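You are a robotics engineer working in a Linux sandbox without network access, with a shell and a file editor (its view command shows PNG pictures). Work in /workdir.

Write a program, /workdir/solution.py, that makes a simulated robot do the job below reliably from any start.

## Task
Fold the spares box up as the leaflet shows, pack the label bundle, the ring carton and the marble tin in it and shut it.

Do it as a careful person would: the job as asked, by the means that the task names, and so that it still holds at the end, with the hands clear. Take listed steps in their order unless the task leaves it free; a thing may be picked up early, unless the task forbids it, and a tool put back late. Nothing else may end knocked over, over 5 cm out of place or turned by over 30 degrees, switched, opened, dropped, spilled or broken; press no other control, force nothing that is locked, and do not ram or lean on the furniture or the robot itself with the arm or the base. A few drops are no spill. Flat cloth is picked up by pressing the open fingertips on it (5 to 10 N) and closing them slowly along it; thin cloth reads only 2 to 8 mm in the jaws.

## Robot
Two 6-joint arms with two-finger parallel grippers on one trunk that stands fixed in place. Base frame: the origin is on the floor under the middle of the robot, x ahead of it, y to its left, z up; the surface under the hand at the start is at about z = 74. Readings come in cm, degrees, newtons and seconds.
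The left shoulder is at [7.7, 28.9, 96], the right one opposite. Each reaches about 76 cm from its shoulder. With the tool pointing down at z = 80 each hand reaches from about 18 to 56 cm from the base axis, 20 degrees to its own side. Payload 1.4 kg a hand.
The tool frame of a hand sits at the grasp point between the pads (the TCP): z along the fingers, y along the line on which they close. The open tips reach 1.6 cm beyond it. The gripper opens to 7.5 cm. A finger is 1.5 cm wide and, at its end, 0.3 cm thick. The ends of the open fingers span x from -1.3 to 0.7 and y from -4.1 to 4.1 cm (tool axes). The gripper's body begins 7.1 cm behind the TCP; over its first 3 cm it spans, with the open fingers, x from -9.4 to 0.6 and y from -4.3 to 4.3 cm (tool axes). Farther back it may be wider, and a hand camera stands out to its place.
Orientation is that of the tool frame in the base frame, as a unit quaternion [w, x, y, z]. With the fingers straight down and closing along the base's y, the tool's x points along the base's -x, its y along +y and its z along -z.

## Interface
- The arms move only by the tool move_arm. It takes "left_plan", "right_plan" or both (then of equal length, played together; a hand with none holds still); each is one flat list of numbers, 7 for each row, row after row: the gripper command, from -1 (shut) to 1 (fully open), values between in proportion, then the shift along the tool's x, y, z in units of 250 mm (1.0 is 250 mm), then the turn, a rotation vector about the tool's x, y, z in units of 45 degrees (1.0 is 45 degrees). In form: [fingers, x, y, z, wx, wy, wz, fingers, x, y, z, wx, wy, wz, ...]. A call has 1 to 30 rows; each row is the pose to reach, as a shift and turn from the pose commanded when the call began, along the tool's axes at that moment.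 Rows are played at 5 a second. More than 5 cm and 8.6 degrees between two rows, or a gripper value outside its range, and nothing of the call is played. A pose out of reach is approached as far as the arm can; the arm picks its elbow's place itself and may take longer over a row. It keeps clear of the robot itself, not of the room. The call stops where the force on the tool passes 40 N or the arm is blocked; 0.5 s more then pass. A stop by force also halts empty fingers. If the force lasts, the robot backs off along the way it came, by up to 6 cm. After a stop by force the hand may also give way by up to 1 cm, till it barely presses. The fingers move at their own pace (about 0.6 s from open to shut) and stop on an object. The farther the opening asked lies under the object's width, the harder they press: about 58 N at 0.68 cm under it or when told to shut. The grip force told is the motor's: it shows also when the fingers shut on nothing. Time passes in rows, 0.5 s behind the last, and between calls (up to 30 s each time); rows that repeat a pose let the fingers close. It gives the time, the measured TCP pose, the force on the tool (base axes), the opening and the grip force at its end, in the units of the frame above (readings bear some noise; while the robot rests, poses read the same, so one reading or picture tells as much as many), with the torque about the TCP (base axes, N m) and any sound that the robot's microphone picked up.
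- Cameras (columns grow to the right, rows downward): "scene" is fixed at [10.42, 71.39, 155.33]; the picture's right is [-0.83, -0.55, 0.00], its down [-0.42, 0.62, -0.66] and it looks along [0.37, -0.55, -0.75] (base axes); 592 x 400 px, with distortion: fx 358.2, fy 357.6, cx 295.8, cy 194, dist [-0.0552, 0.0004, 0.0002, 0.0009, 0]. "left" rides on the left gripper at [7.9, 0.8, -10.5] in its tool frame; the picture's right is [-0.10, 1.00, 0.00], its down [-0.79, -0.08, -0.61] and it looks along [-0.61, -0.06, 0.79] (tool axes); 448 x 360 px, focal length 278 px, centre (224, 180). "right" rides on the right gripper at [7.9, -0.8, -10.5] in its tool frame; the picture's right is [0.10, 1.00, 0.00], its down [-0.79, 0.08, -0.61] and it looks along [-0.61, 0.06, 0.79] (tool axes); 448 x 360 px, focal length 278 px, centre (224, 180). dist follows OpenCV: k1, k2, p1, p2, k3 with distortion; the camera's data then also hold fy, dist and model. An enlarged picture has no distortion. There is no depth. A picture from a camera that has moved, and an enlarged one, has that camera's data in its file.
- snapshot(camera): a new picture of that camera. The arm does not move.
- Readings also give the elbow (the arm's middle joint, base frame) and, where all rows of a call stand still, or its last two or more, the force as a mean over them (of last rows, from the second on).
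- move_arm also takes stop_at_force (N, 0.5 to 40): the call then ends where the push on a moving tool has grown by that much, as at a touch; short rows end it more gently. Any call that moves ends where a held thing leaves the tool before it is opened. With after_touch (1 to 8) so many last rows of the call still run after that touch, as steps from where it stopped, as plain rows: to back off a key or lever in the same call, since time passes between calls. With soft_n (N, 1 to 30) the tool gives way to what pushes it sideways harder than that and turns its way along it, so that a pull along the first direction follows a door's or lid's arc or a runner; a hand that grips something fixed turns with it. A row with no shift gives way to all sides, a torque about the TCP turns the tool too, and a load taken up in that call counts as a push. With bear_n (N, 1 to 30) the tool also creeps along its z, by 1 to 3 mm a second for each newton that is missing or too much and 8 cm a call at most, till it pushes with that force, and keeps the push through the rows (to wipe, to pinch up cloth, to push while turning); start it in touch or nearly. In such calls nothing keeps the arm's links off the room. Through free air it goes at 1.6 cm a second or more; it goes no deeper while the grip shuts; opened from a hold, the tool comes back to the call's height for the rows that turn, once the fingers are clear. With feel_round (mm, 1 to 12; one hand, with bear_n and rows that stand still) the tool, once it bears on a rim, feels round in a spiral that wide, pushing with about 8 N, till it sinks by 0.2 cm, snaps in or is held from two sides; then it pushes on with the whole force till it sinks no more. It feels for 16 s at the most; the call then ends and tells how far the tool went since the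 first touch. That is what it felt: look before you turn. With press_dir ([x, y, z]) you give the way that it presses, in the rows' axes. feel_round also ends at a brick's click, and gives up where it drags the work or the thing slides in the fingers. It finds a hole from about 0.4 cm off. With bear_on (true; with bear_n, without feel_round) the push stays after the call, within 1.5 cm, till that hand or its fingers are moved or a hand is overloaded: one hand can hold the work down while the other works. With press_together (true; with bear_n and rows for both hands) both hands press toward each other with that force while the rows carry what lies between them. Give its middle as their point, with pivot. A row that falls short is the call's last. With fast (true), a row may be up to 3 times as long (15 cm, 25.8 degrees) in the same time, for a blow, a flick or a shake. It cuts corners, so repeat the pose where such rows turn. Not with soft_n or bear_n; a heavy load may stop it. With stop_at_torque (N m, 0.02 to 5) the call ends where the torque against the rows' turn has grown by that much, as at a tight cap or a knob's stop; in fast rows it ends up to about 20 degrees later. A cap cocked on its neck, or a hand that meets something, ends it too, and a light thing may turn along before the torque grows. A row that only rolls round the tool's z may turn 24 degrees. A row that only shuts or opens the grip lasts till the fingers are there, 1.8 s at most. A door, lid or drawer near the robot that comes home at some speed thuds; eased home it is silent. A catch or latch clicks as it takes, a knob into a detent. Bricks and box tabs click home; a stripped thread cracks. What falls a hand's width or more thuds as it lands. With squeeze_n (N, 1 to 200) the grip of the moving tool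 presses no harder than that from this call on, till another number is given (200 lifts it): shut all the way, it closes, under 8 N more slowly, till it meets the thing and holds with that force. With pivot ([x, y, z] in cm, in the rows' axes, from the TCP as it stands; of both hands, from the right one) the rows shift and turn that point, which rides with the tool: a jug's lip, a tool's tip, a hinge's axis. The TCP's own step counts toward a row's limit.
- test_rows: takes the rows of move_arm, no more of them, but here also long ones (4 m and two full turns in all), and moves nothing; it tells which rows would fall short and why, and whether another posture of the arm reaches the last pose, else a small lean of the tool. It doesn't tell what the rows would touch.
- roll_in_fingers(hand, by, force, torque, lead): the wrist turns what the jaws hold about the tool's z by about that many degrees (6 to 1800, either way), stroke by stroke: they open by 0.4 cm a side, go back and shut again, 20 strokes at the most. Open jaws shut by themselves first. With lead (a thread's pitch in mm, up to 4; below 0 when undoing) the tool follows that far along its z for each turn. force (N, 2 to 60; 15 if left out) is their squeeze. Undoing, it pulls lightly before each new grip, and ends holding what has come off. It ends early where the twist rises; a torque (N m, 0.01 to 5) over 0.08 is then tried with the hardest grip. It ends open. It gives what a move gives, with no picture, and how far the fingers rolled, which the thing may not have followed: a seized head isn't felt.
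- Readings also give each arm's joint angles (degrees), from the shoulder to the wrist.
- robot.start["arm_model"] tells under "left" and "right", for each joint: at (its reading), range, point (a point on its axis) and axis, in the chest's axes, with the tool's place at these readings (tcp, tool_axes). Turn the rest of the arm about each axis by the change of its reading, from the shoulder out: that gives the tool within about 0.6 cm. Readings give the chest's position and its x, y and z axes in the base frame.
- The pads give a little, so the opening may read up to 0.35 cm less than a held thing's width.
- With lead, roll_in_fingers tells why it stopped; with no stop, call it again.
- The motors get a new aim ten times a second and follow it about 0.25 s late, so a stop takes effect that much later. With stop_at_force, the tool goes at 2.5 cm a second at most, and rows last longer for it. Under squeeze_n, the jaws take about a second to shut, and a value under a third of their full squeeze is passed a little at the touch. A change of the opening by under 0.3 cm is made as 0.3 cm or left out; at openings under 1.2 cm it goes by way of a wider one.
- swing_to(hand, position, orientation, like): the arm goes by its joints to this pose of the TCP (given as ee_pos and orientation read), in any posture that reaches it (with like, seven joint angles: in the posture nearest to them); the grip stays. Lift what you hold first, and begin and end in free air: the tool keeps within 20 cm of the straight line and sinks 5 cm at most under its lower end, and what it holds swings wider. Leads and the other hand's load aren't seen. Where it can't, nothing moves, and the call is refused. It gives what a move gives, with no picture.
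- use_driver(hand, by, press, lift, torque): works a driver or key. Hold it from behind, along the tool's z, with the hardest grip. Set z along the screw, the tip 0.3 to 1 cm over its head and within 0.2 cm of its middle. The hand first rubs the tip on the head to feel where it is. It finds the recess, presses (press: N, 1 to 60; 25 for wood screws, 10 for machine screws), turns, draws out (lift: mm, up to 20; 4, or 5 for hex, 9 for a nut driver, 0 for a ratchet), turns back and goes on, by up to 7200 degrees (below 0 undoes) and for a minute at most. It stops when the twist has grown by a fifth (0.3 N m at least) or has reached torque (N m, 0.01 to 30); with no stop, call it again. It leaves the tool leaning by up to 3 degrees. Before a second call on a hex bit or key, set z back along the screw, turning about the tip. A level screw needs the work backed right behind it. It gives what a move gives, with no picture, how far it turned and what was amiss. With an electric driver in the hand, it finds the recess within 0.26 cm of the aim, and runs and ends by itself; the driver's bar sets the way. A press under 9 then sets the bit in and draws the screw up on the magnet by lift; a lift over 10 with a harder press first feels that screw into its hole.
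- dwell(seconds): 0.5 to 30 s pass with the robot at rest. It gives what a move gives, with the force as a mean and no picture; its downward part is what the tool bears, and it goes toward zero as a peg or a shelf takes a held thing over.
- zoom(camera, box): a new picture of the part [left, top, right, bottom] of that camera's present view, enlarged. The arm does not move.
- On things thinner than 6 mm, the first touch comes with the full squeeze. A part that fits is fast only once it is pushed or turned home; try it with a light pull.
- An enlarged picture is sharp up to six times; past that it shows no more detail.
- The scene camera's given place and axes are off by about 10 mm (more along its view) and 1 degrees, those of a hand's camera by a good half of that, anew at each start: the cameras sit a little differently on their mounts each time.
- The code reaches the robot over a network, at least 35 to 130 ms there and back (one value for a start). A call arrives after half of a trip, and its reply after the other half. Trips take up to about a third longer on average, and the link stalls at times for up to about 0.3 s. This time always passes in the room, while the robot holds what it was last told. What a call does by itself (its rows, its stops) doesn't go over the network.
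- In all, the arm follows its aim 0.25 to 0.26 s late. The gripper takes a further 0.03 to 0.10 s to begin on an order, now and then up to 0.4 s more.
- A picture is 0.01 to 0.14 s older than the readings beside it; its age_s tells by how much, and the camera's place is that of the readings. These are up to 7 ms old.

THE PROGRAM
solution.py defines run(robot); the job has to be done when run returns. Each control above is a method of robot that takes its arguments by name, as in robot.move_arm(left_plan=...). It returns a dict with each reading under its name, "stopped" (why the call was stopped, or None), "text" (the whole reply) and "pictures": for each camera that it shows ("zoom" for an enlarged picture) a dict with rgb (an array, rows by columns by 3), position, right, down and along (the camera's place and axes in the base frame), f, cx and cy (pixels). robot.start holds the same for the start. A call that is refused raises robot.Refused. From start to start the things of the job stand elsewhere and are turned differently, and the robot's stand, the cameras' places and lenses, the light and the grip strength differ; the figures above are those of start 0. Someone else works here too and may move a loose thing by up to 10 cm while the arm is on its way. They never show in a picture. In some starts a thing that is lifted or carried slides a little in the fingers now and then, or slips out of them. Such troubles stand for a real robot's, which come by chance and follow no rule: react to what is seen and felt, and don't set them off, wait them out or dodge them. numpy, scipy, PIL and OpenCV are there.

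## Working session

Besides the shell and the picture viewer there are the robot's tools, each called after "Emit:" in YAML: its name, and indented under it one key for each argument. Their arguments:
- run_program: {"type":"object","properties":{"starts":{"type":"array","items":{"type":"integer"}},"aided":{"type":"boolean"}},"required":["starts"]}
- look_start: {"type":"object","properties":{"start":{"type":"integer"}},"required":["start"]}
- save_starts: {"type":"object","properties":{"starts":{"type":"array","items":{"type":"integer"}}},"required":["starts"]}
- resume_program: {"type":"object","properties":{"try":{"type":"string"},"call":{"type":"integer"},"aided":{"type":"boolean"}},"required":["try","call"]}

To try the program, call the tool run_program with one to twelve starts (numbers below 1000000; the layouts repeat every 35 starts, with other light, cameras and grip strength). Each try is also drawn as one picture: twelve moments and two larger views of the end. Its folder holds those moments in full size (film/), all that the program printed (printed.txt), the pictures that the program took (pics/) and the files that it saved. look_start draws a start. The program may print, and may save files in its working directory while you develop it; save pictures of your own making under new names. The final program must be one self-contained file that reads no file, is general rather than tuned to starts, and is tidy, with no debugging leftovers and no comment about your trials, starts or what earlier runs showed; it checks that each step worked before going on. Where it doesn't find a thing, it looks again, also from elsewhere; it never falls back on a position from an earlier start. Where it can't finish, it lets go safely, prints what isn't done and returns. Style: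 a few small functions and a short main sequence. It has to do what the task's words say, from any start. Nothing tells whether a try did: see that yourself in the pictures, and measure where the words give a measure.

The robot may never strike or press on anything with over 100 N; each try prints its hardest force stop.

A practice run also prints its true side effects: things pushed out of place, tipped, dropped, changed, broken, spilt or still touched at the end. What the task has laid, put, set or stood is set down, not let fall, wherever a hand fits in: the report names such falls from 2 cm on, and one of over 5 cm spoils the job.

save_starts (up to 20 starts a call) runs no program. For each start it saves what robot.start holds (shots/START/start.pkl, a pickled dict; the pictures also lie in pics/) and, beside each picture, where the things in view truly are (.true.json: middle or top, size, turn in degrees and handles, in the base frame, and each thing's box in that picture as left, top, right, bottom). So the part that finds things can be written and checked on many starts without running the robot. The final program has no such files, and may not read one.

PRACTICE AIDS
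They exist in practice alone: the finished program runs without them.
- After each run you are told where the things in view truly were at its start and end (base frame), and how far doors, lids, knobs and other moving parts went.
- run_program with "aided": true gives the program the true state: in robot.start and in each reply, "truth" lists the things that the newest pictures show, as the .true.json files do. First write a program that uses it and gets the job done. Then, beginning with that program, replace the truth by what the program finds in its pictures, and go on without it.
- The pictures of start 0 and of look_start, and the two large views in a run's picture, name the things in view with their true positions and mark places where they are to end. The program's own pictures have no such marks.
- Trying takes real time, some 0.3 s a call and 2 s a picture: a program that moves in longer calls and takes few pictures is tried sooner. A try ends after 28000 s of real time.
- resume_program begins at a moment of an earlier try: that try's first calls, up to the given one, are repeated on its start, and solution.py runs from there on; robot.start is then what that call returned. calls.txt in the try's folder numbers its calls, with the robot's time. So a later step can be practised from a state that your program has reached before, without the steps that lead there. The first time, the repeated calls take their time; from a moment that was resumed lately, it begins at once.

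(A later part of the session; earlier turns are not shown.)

```bash
cd /workdir; ls; wc -l parts/*.py dev.py; cat solution.py; cat parts/1_geo.py parts/3_ctl.py
```

```text
__pycache__
build.sh
coll.py
core.py
dev.py
devlib.py
fitk.py
kin.py
last.sh
lay.py
mock.py
mont.py
my
parts
pics
plan.py
rect.py
rect2.py
runs
shots
solution.py
start0
t1.py
t10.py
t11.py
t12.py
t13.py
t14.py
t15.py
t16.py
t17.py
t2.py
t3.py
t4.py
t5.py
t6.py
t7.py
t8.py
t9.py
tmp
vis.py
  133 parts/1_geo.py
  236 parts/2_vis.py
  151 parts/3_ctl.py
  138 parts/4_cal.py
  237 parts/5_fold.py
   63 parts/6_lid.py
  100 dev.py
 1058 total
import sys; sys.path.insert(0,'/workdir')
from dev import *
@guard
def run(robot):
    if MOCK: b=fresh(robot); mockup(b); D.verbose=False
    else: b=load(robot,'runs/072_start17/ck_wings.pkl',236); D.now=D.truth
    fold_lid_panel(b,('wing',-1)); cheat(b); state()
    save(b,'wings')
    if not MOCK and b.angles['wing',-1]<90: return
    raise_lid(b); park(b,b.left)
    cheat(b); state(); save(b,'raised')
    shut_lid(b); cheat(b); b.wait(5); cheat(b); state()
"""Fold the spares box as its leaflet shows, pack the three things in it and shut it.

Lengths are in cm, angles in degrees, forces in N. The box frame has its origin under the middle
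of the box's floor, x across the box and y toward the lid.
"""
from collections import namedtuple

import cv2
import numpy as np
from scipy.optimize import least_squares
from scipy.spatial.transform import Rotation

TABLE = 74.0
UP = np.array([0.0, 0.0, 1.0])


class Stuck(Exception):
    """A step of the job could not be done."""


# ---------------------------------------------------------------- frames

def turn(vector):
    """The rotation matrix of a rotation vector."""
    return Rotation.from_rotvec(np.radians(vector)).as_matrix()


def turned(matrix):
    """The rotation vector of a rotation matrix."""
    return np.degrees(Rotation.from_matrix(matrix).as_rotvec())


def heading(angle):
    return np.array([np.cos(np.radians(angle)), np.sin(np.radians(angle)), 0.0])


def bearing(vector):
    return np.degrees(np.arctan2(vector[1], vector[0]))


def wrap(angle):
    return (angle + 180) % 360 - 180


class Frame:
    """A rigid motion; call it to map points."""

    def __init__(self, R=np.eye(3), t=(0, 0, 0)):
        self.R, self.t = np.asarray(R, float), np.asarray(t, float)

    def __call__(self, *point):
        return np.asarray(point[0] if len(point) == 1 else point, float) @ self.R.T + self.t

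    def __matmul__(self, other):
        return Frame(self.R @ other.R, self(other.t))

    @property
    def inv(self):
        return Frame(self.R.T, -self.R.T @ self.t)

    @property
    def yaw(self):
        return bearing(self.R[:, 0])

    def toward(self, other, share):
        return Frame(self.R @ turn(share * turned(self.R.T @ other.R)), self.t + share * (other.t - self.t))


def on_table(x, y, yaw):
    return Frame(turn(yaw * UP), (x, y, TABLE))


def pointing(roll, lean=0.0, toward=0.0):
    """Fingers down with the tool's x along the bearing roll, their tips then swung toward a bearing."""
    return turn(lean * heading(toward - 90)) @ turn(roll * UP) @ np.diag([1.0, -1.0, -1.0])


# ---------------------------------------------------------------- the arms' geometry

SHOULDER = {"left": np.array([6.0, 30.0, 96.0]), "right": np.array([6.0, -30.0, 96.0])}
UPPER_ARM, FOREARM, WRIST, CRANK = 26.4, 25.22, 7.39, 13.76
HAND = np.array([4.43, 0.0, 16.63])
LOWEST = np.array([-140, -88, 22, -88, -88, -118])
HIGHEST = np.array([140, 118, 175, 88, 88, 118])
HAND_CORNERS = np.array([(x, s * y, z) for s in (-1, 1) for x, y, z in (
    (0.6, 4, 1.6), (0.6, 6.2, -4), (-9.2, 6.2, -4), (-9.2, 6.2, -7), (0.6, 6.2, -7), (9.5, 2, -10.5))])
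CHEST = (16.6, 88)


def joints_for(side, tool):
    """The joint angles that give a tool frame; a place out of reach gives a straight arm."""
    wrist = tool(-HAND) - SHOULDER[side]
    swing = bearing(wrist)
    out, along = heading(swing), tool.R[:, 2]
    pitch = np.arctan2(along @ out, along[2]) % (2 * np.pi)
    r, z = wrist @ out - 2.0 - WRIST * np.sin(pitch), wrist[2] - WRIST * np.cos(pitch)
    elbow = np.arccos(np.clip((r * r + z * z - UPPER_ARM ** 2 - FOREARM ** 2) / (2 * UPPER_ARM * FOREARM), -1, 1))
    lift = np.arctan2(r, z) - np.arctan2(FOREARM * np.sin(elbow), UPPER_ARM + FOREARM * np.cos(elbow))
    normal = out * np.cos(pitch) - UP * np.sin(pitch)
    roll = np.arctan2(np.cross(normal, tool.R[:, 0]) @ along, normal @ tool.R[:, 0])
    tilt = np.arcsin(np.clip(along @ heading(swing + 90), -1, 1))
    return np.degrees([0, lift, elbow, pitch - lift - elbow, tilt, roll]) + [swing, 0, CRANK, -CRANK, 0, 0]


def chain(side, joints):
    """The tool frame at these joint angles, each joint's axis and a point on it."""
    out, across = heading(joints[0]), heading(joints[0] + 90)
    pitch, (tilt, roll) = sum(joints[1:4]), np.radians(joints[4:])

    def way(angle):
        return out * np.sin(np.radians(angle)) + UP * np.cos(np.radians(angle))

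    links = [SHOULDER[side], 2.0 * out, UPPER_ARM * way(joints[1]), FOREARM * way(joints[1] + joints[2] - CRANK),
             WRIST * way(pitch), np.zeros(3)]
    points, normal = np.cumsum(links, axis=0), way(pitch + 90)
    z = way(pitch) * np.cos(tilt) + across * np.sin(tilt)
    x = normal * np.cos(roll) + np.cross(z, normal) * np.sin(roll)
    R = np.column_stack([x, np.cross(z, x), z])
    return Frame(R, points[-1] + R @ HAND), np.array([UP, across, across, across, -normal, z]), points


def leeway(side, tool):
    """How far the joints stay from their limits at this tool frame."""
    joints = joints_for(side, tool)
    return min(np.min(joints - LOWEST), np.min(HIGHEST - joints))


def clear_of_chest(tool):
    """The tool frame, moved forward as far as the robot needs to keep the hand off its chest."""
    corners = tool(HAND_CORNERS)
    return Frame(t=(np.max(CHEST[0] - corners[corners[:, 2] < CHEST[1], 0], initial=0), 0, 0)) @ tool


# ---------------------------------------------------------------- moving the arms

OPEN = 7.5
TIP = 1.6
MOST_GIVE = 12.0
STIFFNESS = np.array([80.0, 80.0, 80.0, 12.0, 10.0, 10.0])
FLAW_SPREAD = np.array([2, 2, 2, 3.5, 3, 3] + [0.7] * 3 + [0.6] * 3 + [1.2, 1.2, 0.5, 0.4])
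Way = namedtuple("Way", "tool width push step")


def way(point, R, width=OPEN, finger=0, push=(0, 0, 0), step=2.5):
    """A waypoint with a fingertip (finger -1 or 1 along the tool's y; 0 for their middle) at a point.

    There the hand is to push with the given force; it gets there in rows of step cm.
    """
    return Way(Frame(R, point - R @ (0, finger * width / 2, TIP)), width, np.asarray(push, float), step)


def pose_in(reply, side):
    w, x, y, z = reply[side + "_orientation"]
    return Frame(Rotation.from_quat([x, y, z, w]).as_matrix(), reply[side + "_ee_pos"])


def outreach(joints):
    return (UPPER_ARM * np.sin(np.radians(joints[1])) + FOREARM * np.sin(np.radians(joints[1] + joints[2] - CRANK))) / 40


def bent(joints, flaws):
    """How far the true joint angles lie from their readings."""
    return flaws[:6] + np.eye(6)[1] * (0.9 + flaws[15]) * outreach(joints)


def true_tool(side, joints, flaws):
    return Frame(t=flaws[12:15]) @ chain(side, joints + bent(joints, flaws))[0]


class Arm:
    """One arm: its readings, its commanded pose and the flaws that set the true hand apart from the readings.

    The flaws are six joint offsets, the camera's shift and turn on its mount, the arm's shift and its sag.
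    """

    def __init__(self, side, start):
        self.side, self.flaws, self.slack = side, np.zeros(len(FLAW_SPREAD)), np.zeros(6)
        self.mount = pose_in(start, side).inv @ stated_camera(start["pictures"][side])
        self.read(start)
        self.restart()

    def read(self, reply):
        self.joints = joints_for(self.side, pose_in(reply, self.side))
        self.width, self.force = reply[self.side + "_gripper_width"], np.array(reply[self.side + "_force"])

    def restart(self):
        """Take the present pose as the commanded one."""
        self.command = chain(self.side, self.joints)[0]
        self.goal = Way(self.tool, self.width, np.zeros(3), 1.0)

    @property
    def tool(self):
        return true_tool(self.side, self.joints, self.flaws)

    @property
    def camera(self):
        return self.tool @ nudged(self.mount, self.flaws[6:12])

    def tip(self, finger=0):
        return self.tool(0, finger * self.width / 2, TIP)

    def unwound(self, route):
        """The route with a waypoint halfway through each big turn, so that the wrist goes the way round that it can."""
        ways = []
        for start, goal in zip([self.goal, *route], route):
            if np.linalg.norm(turned(start.tool.R.T @ goal.tool.R)) > 100:
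                halfway = chain(self.side, (joints_for(self.side, start.tool) + joints_for(self.side, goal.tool)) / 2)[0]
                ways.append(goal._replace(tool=Frame(halfway.R, (start.tool.t + goal.tool.t) / 2)))
            ways.append(goal)
        return ways

    def counts(self, route):
        """The number of rows for each leg of a route."""
        legs = [(start.tool.inv @ goal.tool, goal.step) for start, goal in zip([self.goal, *route], route)]
        return [int(max(np.linalg.norm(leg.t), np.linalg.norm(turned(leg.R)) / 2.7) / step) + 1 for leg, step in legs]

    def rows(self, route, counts):
        """Commanded poses that lead along the route, with the joints' friction and give allowed for."""
        rows, reached = [(self.command, self.goal.width)], self.joints
        for goal, count in zip(route, counts):
            start, self.goal = self.goal, goal
            for share in np.arange(1, count + 1) / count:
                joints = joints_for(self.side, Frame(t=-self.flaws[12:15]) @ start.tool.toward(goal.tool, share))
                joints -= bent(joints, self.flaws)
                self.slack, reached = np.clip(self.slack + (joints - reached) / 0.2, -1, 1), joints
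                tool, axes, points = chain(self.side, joints)
                torques = np.cross(axes, tool(0, 0, TIP) - points) @ (start.push + share * (goal.push - start.push)) / 100
                friction = np.array([0.25, 0.3 + 1.1 * outreach(joints), 0.75, 0.8, 0.8, 0.9])
                give = np.degrees(torques / STIFFNESS)
                give *= MOST_GIVE / max(MOST_GIVE, np.linalg.norm(chain(self.side, joints + give)[0].t - tool.t))
                aim = joints + self.slack * friction + give
                aim, last = clear_of_chest(chain(self.side, np.clip(aim, LOWEST + 1, HIGHEST - 1))[0]), rows[-1][0]
                parts = int(max(np.linalg.norm(aim.t - last.t) / 4.9, np.linalg.norm(turned(last.R.T @ aim.R)) / 8.5)) + 1
                rows += [(last.toward(aim, k / parts), start.width + share * (goal.width - start.width))
                         for k in range(1, parts + 1)]
        return rows[1:]

    def plan(self, rows):
        numbers = []
        for pose, width in rows:
            step = self.command.inv @ pose
            numbers += [np.clip(2 * width / OPEN - 1, -1, 1), *step.t / 25, *turned(step.R) / 45]
        self.command = rows[-1][0]
        return [float(number) for number in numbers]


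class Bench:
    """The robot, with what is known of the box: its place and its hinge angles."""

    def __init__(self, robot):
        self.robot, self.box, self.angles = robot, None, {}
        self.left, self.right = Arm("left", robot.start), Arm("right", robot.start)

    def take(self, reply):
        for arm in (self.left, self.right):
            arm.read(reply)
        return reply

    def move(self, arm, *route, **options):
        return self.move_both({arm: arm.unwound(route)}, **options)

    def move_both(self, routes, in_step=False, **options):
        counts = {arm: arm.counts(route) for arm, route in routes.items()}
        rows = {arm: arm.rows(route, np.max(list(counts.values()), 0) if in_step else counts[arm])
                for arm, route in routes.items()}
        count, told = max(map(len, rows.values())), ""
        for first in range(0, count, 30):
            plans = {arm.side + "_plan": arm.plan((own + own[-1:] * count)[first:min(first + 30, count)])
                     for arm, own in rows.items()}
            reply = self.take(self.robot.move_arm(**plans, **options))
            if reply["stopped"] or "short by" in reply["text"]:
                for arm in routes:
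                    arm.restart()
                raise Stuck(reply["stopped"] or "a pose was out of reach")
            told += reply["text"]
        return told

    def wait(self, seconds):
        return self.take(self.robot.dwell(seconds=seconds))

    def picture(self, camera):
        return self.robot.snapshot(camera=camera)["pictures"][camera]
```

```bash
cd /workdir; cat parts/5_fold.py parts/6_lid.py
```

```text
# ---------------------------------------------------------------- folding

def hinge_frame(bench, name, along):
    """A frame on the table under a flat panel's hinge: x away from the panel, y along the hinge."""
    panel = PANELS[name]
    axis = np.array([*panel.axis, 0.0])
    return bench.box @ Frame(np.column_stack([np.cross(axis, UP), axis, UP]), (*panel.hinge, 0) + along * axis)


def aside(bench, arm, goal):
    """A waypoint like goal, but on the arm's own side of the box, out of the other hand's way."""
    x, y, z = goal.tool.t
    y = max(y, bench.box.t[1] + 14) if arm.side == "left" else min(y, bench.box.t[1] - 17)
    place = np.array([np.clip(x, 30, 44), y, max(z, TABLE + 11)])
    swing = bearing(place - SHOULDER[arm.side]) - bearing(goal.tool.t - SHOULDER[arm.side])
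    return Way(Frame(turn(swing * UP) @ goal.tool.R, place), goal.width, np.zeros(3), 3)


def come_in(bench, arm, *route, **options):
    bench.move(arm, aside(bench, arm, route[0]), *route, **options)


def let_go(bench, *arms, height=7.5):
    """Ease the hands' push, take them straight up to a height over the table, and then aside."""
    routes = {}
    for arm in arms:
        here, goal = arm.tool, arm.goal
        above = Way(Frame(t=max(0, TABLE + height - arm.tip()[2]) * UP) @ here, goal.width, np.zeros(3), 1.5)
        routes[arm] = [*[Way(here, goal.width, goal.push * share, 1) for share in (0.6, 0.3, 0)], above, aside(bench, arm, above)]
    bench.move_both(routes, in_step=True)


def hold_down(bench, arm, spot, roll, force, width=5.0, lean=0, toward=None, brace=(0, 0)):
    """Press the card to the table at a spot (box frame) with the fingertips, and stay so."""
    point, roll = bench.box(*spot, CARD), bench.box.yaw + roll
    R = reaching(arm, point, roll, roll + 180 if toward is None else bench.box.yaw + toward, lean)
    come_in(bench, arm, way(point + 9 * UP, R, width), way(point + 2 * UP, R, width), way(point, R, width, push=-3 * UP, step=0.7),
            *[way(point, R, width, push=bench.box.R @ (*brace, -force) * share) for share in (0.5, 0.75, 1, 1)])


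class Lever:
    """The rear finger of an open hand at work on a panel, placed by its distance from the hinge and its height."""

    def __init__(self, bench, arm, hinge, length, roll, effort, grip, slant=0):
        self.bench, self.arm, self.hinge, self.length, self.effort, self.grip = bench, arm, hinge, length, effort, grip
        self.roll, self.slant, self.finger = roll, turn((slant, 0, 0)), -np.sign(roll)

    def at(self, u, z, forward=0, up=0, step=1.0, width=OPEN, lean=8):
        R = self.hinge.R @ self.slant @ pointing(self.roll, lean)
        return way(self.hinge(u, 0, z), R, width, self.finger, self.hinge.R @ (forward, 0, up), step)

    def tip(self):
        return self.hinge.inv(self.arm.tip(self.finger))[::2]

    def move(self, *route):
        self.bench.move(self.arm, *route)

    def pry(self):
        """Lift the flat panel by the friction of the pad on its edge; gives the height to which it held."""
        at, length, grip, lift, angle = self.at, self.length, self.grip, 0.6 * self.effort, 0
        self.move(at(-1.1 - length, 1.3), *[at(-1.1 - length, 0, 0, -3, 0.5)] * 2)
        floor, press = (self.tip()[1] - 0.4, -3) if self.tip()[1] > -0.5 else (-1.2, 0)
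        self.move(at(0.2 - length, floor, 6, press, 0.5), *[at(0.2 - length, floor, max(grip, 10), press)] * 2)
        u, z = self.tip()
        shift = u + length

        def on_edge(angle):
            c, s, up = np.cos(np.radians(angle)), np.sin(np.radians(angle)), np.interp(angle, (0, 2, 12), (-1.5, 1, lift))
            return at(shift - length * c, z + length * s, grip * c + up * s, up * c - 0.7 * grip * s)

        for stage in np.split(42 * np.linspace(0, 1, 24) ** 1.3, (13, 19)):
            self.move(*map(on_edge, stage))
            u, rise = self.tip() - (0, z)
            if np.hypot(min(u - shift, 0), rise) < length - 1.1 or u - shift > 1.5 - length * np.cos(np.radians(stage[-1])):
                self.move(at(u - 1, 4.5))
                break
            angle = np.degrees(np.arcsin(np.clip(rise / length, 0, 0.9)))
            shift, lift = u + length * np.cos(np.radians(angle)), lift + np.clip(0.15 * (stage[-1] - angle), -1, 1)
        self.hinge = self.hinge @ Frame(t=(np.clip(shift - 0.3, -1.5, 1.5), 0, 0))
        self.move(at(-1.2 - length, 0.6 * self.tip()[1]))
        return length * np.sin(np.radians(angle))

    def behind(self, angle, force, step=0.8):
        """The waypoint at which the finger, from behind the panel, holds it at this angle."""
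        c, s, late = np.cos(np.radians(angle)), np.sin(np.radians(angle)), np.clip((angle - 45) / 40, 0, 1)
        edge = np.array([-self.length * c, max(self.length * s - 1.3, 0.1)])
        face = (self.length - 1.1) * np.array([-c, s]) + (-0.15 * s, CARD / 2 - 0.15 * c)
        along = np.interp(angle, (25, 60), (5, 0))
        return self.at(*(edge + late * (face - edge)), force * s + along * c, force * c - along * s / 2, step,
                       np.interp(angle, (45, 85, 140, 170), (OPEN, 3, 3, 2)), np.interp(angle, (85, 160), (8, 22)))

    def angle(self):
        u, z = self.tip()
        return np.degrees(np.arctan2(z - CARD / 2, -u))

    def loosen(self):
        """Pry the flat panel up till its edge stays off the table."""
        come_in(self.bench, self.arm, self.at(2 - self.length, 8, step=2.5, width=3), self.at(1 - self.length, 3.5, step=2, width=5))
        for attempt in range(3):
            if self.pry() > 2.2:
                break
        return self

    def fold(self, end, seconds):
        """Fold the loosened panel to the angle end, hold it there, and let it spring back."""
        force, done = self.effort, min(88, end - 15)
        angles = [angle for angle in (6, 9, 12, 15, 19, 24, 30, 37, 45, 52, 60, 67, 74, 81) if angle < done]
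        self.move(self.at(-0.9 - self.length, 0.1), *[self.behind(angle, force * min(1, angle / 60)) for angle in (*angles, done, done)])
        for goal in (*np.linspace(done, end, 3)[1:], end):
            force += np.clip(0.2 * (done - self.angle()), -2, 2)
            self.move(*[self.behind(angle, force) for angle in (*np.linspace(done, goal, 4)[1:], goal)])
            done = goal
        self.bench.wait(seconds)
        self.move(*[self.behind(end * (0.55 + 0.45 * share), 0.5 * force * share, 1.2) for share in np.linspace(1, 0, 6)])


def fold_side(bench, s, end, seconds):
    if s < 0:
        hold_down(bench, bench.left, (6, 0), 260, 18, 0, 28, 255, (-5, 0))
        Lever(bench, bench.right, hinge_frame(bench, ("side", s), -4.5), 5.3, -90, 5.3, 10.5).loosen().fold(end, seconds)
    else:
        hold_down(bench, bench.right, (-4.5, 1), 275, 18, 0, 30, 50, (3, 0))
        Lever(bench, bench.left, hinge_frame(bench, ("side", s), -3), 5.3, 90, 5.3, 10.5).loosen().fold(end, seconds)
    let_go(bench, bench.left, bench.right)


def ear_ways(s, e, angle):
    """The directions (box frame) along an ear at this angle, and in which it swings on."""
    c, n = np.cos(np.radians(angle)), np.sin(np.radians(angle))
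    return np.array([-s * n, e * c, 0]), np.array([-s * c, -e * n, 0])


def fold_back_ear(bench, s, end):
    """Sweep a back ear round with the outer fingertip, pushing low so that its side stays upright."""
    def at(angle, rise=0.0, gap=0.0, step=0.8):
        along, ahead = ear_ways(s, 1, angle)
        lean, z, width = (np.interp(angle, (0, 50, 120), values) for values in ((3, 6, 20), (1.3, 1.4, 1.8), (5.5, 3.5, 3)))
        R = pointing(268, lean, bearing(ahead))
        point = (s * 10.15, 7.57, z + rise) + 4.3 * along - (CARD / 2 + gap) * ahead - R @ (0.6, -0.25 * s * (angle > 90), 0)
        return way(bench.box(point), bench.box.R @ R, width, -s, 1.5 * bench.box.R @ ahead * (gap == 0), step)

    swing_ear(bench, bench.left, at, end)


FINGER = np.array([(x, y, -h) for h, back, thick in ((0, -0.7, 0.25), (1.5, -2.3, 0.5)) for x in (0.6, back) for y in (0, thick)])


def fold_front_ear(bench, s, end):
    """Sweep a front ear round with the inner finger and pinch it toward its side, which the back ear props up."""
    R = reaching(bench.right, bench.box(s * 9, -4, 4), bench.box.yaw + 270, bench.box.yaw + (65 if s > 0 else 90), 10, 15)
    offsets = FINGER * (1, s, 1) @ R.T @ bench.box.R

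    def at(angle, rise=0.0, gap=0.0, step=0.8):
        along, ahead = ear_ways(s, -1, angle)
        reach = np.interp(angle, (0, 90, 140), (5.0, 4.2, 4.2))
        point = (s * 10.15, -7.57, 3.5 + 0.7 * rise) + reach * along - (np.max(offsets @ ahead) + CARD / 2 + gap) * ahead
        width = np.clip(10.15 - s * point[0] + np.interp(angle, (80, 125), (2.2, CARD / 2)), 2.0, OPEN)
        return way(bench.box(point), R, width, s, 2 * bench.box.R @ ahead * (gap == 0 and angle < 110), step)

    swing_ear(bench, bench.right, at, end)


def swing_ear(bench, arm, at, end):
    """Take an ear well past square, as it springs back, along the waypoints that at gives for its angles."""
    come_in(bench, arm, at(0, 6.5, 2, 2.5), at(0, gap=2, step=1.5), *map(at, range(0, 46, 15)))
    bench.move(arm, *map(at, (60, 75, 90, 90)))
    bench.move(arm, *map(at, np.linspace(102, end, 5)), at(end), at(end))
    bench.wait(1)
    bench.move(arm, *[at(angle, gap=0.1, step=1.2) for angle in np.linspace(end, 70, 5)], at(70, 6.5, 0.3, 1.5))


def slope(angle):
    """The direction (inward, up) of a panel that is folded by this angle."""
    return np.array([-np.cos(np.radians(angle)), np.sin(np.radians(angle))])


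class Front:
    """The right hand at work on the front wall and its rolled rim; places are (inward, up) from the wall's hinge."""

    def __init__(self, bench, arm):
        self.bench, self.arm, self.hinge = bench, arm, hinge_frame(bench, "front", 2)

    def at(self, place, lean, width, finger=0, push=(0, 0), step=0.8):
        R = self.hinge.R @ turn((0, -lean, 0)) @ pointing(90, 12, -90)
        return way(self.hinge(place[0], 0, place[1]), R, width, finger, self.hinge.R @ (push[0], 0, push[1]), step)

    def move(self, *route, **options):
        self.bench.move(self.arm, *route, **options)

    @staticmethod
    def on_inner(front, top, inner, length):
        return (0, CARD / 2) + 5.33 * slope(front) + 0.69 * slope(front + top) + length * slope(front + top + inner)

    def raise_wall(self):
        """Push the loosened wall up with the back of a finger."""
        def behind(angle, force):
            return self.at(8.3 * slope(angle), np.interp(angle, (40, 80), (40, 25)), 1.5, 1, force * slope(min(angle + 120, 200)))

        self.move(self.at((-13, 3), 40, 1.5, 1, step=2), self.at((-12, 1.8), 40, 1.5, 1), self.at((-9, 2), 40, 1.5, 1),
                  *[behind(angle, 3) for angle in (*range(17, 95, 7), 94)])
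        self.move(*[behind(angle, 0) for angle in (85, 72, 60, 50)], self.at((-9, 9), 25, 1.5, 1, step=2))

    def crease_inner(self):
        """Pinch the inner wall and twist it while pressing down, so that its own crease gives and not the one below."""
        def holding(front, top, inner, share=0.0, width=0, length=2.7, step=0.8):
            return self.at(self.on_inner(front, top, inner, length), 90 - front - top - inner, width, 0, share * np.array([-3, -13]), step)

        come_in(self.bench, self.arm, self.at((-6, 13), 8, 6, step=2), self.at((-5.1, 6.8), 8, 6))
        self.move(*[self.at((-5.1, 6.8), 8, 0)] * 5, squeeze_n=35)
        self.move(holding(25, 38, 15, 0.4), holding(5, 42, 30, 0.9), holding(0, 43, 35, 1))
        for inner in (55, 70, 85):
            self.move(*[holding(0, 43, angle, 1) for angle in (inner - 10, inner, inner)])
        self.move(holding(0, 35, 55, 0.7), holding(30, 28, 42))
        self.move(*[holding(30, 28, 42, 0, 4)] * 3, holding(30, 28, 42, 0, 4, 7.5, 1.5))

    def roll(self):
        """Stand the wall up with the outer finger, and take the inner wall down over the ears with the inner one."""
        def standing(front, lean, width, force):
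            return self.at((0, CARD / 2) + 4.3 * slope(front) - 0.15 * slope(front + 90), lean, width, -1, force * slope(front + 90))

        def rolling(total, force, forward=0):
            inner = max(total - 180, 8)
            tip = self.on_inner(88, total - 88 - inner, inner, 4.0) - 0.15 * slope(total + 90)
            height = np.interp(total, (180, 215, 245, 270), (3.8, 2.5, 1.8, 1.5))
            span = tip - (-0.4, height)
            return self.at(tip, bearing(span), np.linalg.norm(span), 1, force * slope(np.interp(total, (230, 270), (270, 300))) + (forward, 0))

        come_in(self.bench, self.arm, self.at((-8, 9), 30, OPEN, -1, step=2), self.at((-6.5, 3), 35, OPEN, -1, step=1.5), standing(20, 35, OPEN, 0))
        self.move(*[standing(front, lean, OPEN, 0.04 * front) for front, lean in ((35, 35), (50, 38), (65, 44), (78, 52), (85, 52))])
        self.move(*[standing(85, 52, width, 3.4) for width in (6.8, 6.1, 6.1)])
        for stage in (((150, 0, 3), (160, 1.5, 2), (170, 3, 1)), ((180, 5, 0), (184, 6, 0)), ((175, 2, 1.5), (168, 1.5, 1.5)),
                      ((180, 5, 0), (190, 8, 0), (197, 8, 0)), ((205, 8, 0), (215, 8, 0)), ((225, 7, 0), (235, 6, 0)), ((247, 5, 0), (260, 3, 0))):
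            self.move(*[rolling(*step) for step in (*stage, stage[-1])])


def hold_floor(bench):
    hold_down(bench, bench.left, (-2.5, 1.5), 230, 18, 0, 25, 285, (0, -3))
def fold_lid_panel(bench, name):
    """Fold a wing or the flap right over onto the lid, so that it springs back to a little past square."""
    holding, along, *working = {
        ("wing", -1): (((1, 19.5), 190, 17.5, 0, 38, 80, (-4, 3)), 22, -90, 4.5, 11, -14),
        ("wing", 1): (((-4, 17.5), 350, 16, 0, 15, 65, (3, 1)), -19.7, 90, 4.5, 9),
        "flap": (((-3, 19.5), 150, 16, 0, 35, 80, (0, 4)), -3, -90, 5.0, 10)}[name]
    lever = Lever(bench, bench.left, hinge_frame(bench, name, along), 4.45, *working)
    bench.move(bench.left, lever.at(-3, 10, step=3, width=3))
    hold_down(bench, bench.right, *holding)
    lever.loosen().fold(174, 1)
    let_go(bench, bench.left, bench.right)


def on_lid(angle, length):
    """A place (inward, up from the back wall's hinge) on the lid when it has swung by this angle; the wall goes first."""
    return (0, CARD / 2) + 5.29 * slope(min(angle, 90)) + length * slope(angle)


def raise_lid(bench):
    """Stand the back wall and the lid up by the near wing, and let them spring back."""
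    hinge = hinge_frame(bench, "back", -9.25)

    def holding(angle, width=0, rise=0, step=1.2, force=0):
        (u, z), (forward, up) = on_lid(angle, 6.8) + 2.0 * slope(angle + 90), force * slope(angle + 90)
        R = hinge.R @ turn((0, -np.interp(angle, (30, 100), (0, 32)), 0)) @ pointing(180, 12, -90)
        return way(hinge(u, 0, z + rise), R, width, 0, hinge.R @ (forward, 0, up), step)

    bench.move(bench.left, holding(0, 4, 8, 3))
    hold_down(bench, bench.right, (4, -1.5), 270, 15, 0, 25, 90)
    bench.move(bench.left, holding(0, 4))
    bench.move(bench.left, *[holding(0)] * 4, squeeze_n=22)
    for stage in ((6, 14, 24, 36, 48), (60, 72, 84), (94, 100, 100)):
        bench.move(bench.left, *[holding(angle, force=2) for angle in stage])
        bench.picture("scene")
    bench.move(bench.left, *map(holding, (85, 70, 55)), *[holding(55, 4)] * 3, holding(55, 4, 7, 2))
    let_go(bench, bench.left, bench.right)


def shut_lid(bench):
    hinge = hinge_frame(bench, "back", 0)

    def behind(angle, force=2.0, shift=(0, 0), step=1.2):
        stand_off = np.interp(angle, (20, 60, 90, 170), (3.0, 1.2, 0.3, CARD / 2))
        u, z = on_lid(angle, np.interp(angle, (20, 90, 170), (13.2, 12.2, 13.2))) - stand_off * slope(angle + 90) + shift
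        forward, up = force * slope(angle + 90)
        return way(hinge(u, 0, z), hinge.R @ pointing(-90, np.interp(angle, (45, 90, 150), (45, 28, 20))), 0, 0, hinge.R @ (forward, 0, up), step)

    def stop(gap, z, step):
        return way(bench.box(0, -8.3 - gap, z), bench.box.R @ pointing(195, 35, 90), 0, step=step)

    come_in(bench, bench.right, stop(2.5, 9, 3), stop(0.2, 3.8, 1))
    bench.move(bench.left, behind(40, 0, (-4, 11), 3), behind(40, 0, (-3, 0), 2), behind(40, 0))
    for stage in ((50, 60, 70, 80, 90), (100, 110), (120, 130), (140, 145)):
        bench.move(bench.left, *map(behind, stage))
        bench.picture("scene")
    bench.move(bench.right, stop(3, 7, 1.5), stop(10, 11, 3))
    for stage in ((150, 155), (160, 165), (170, 175), (180, 180)):
        bench.move(bench.left, *map(behind, stage))
        bench.picture("scene")
    for force in (6, 12, 20):
        bench.move(bench.left, *[behind(180, force)] * 3)
        bench.picture("scene")
    bench.move(bench.left, behind(180, 8), behind(180, 0), behind(180, 0, (0, 2), 0.5), behind(180, 0, (0, 12), 2))
```

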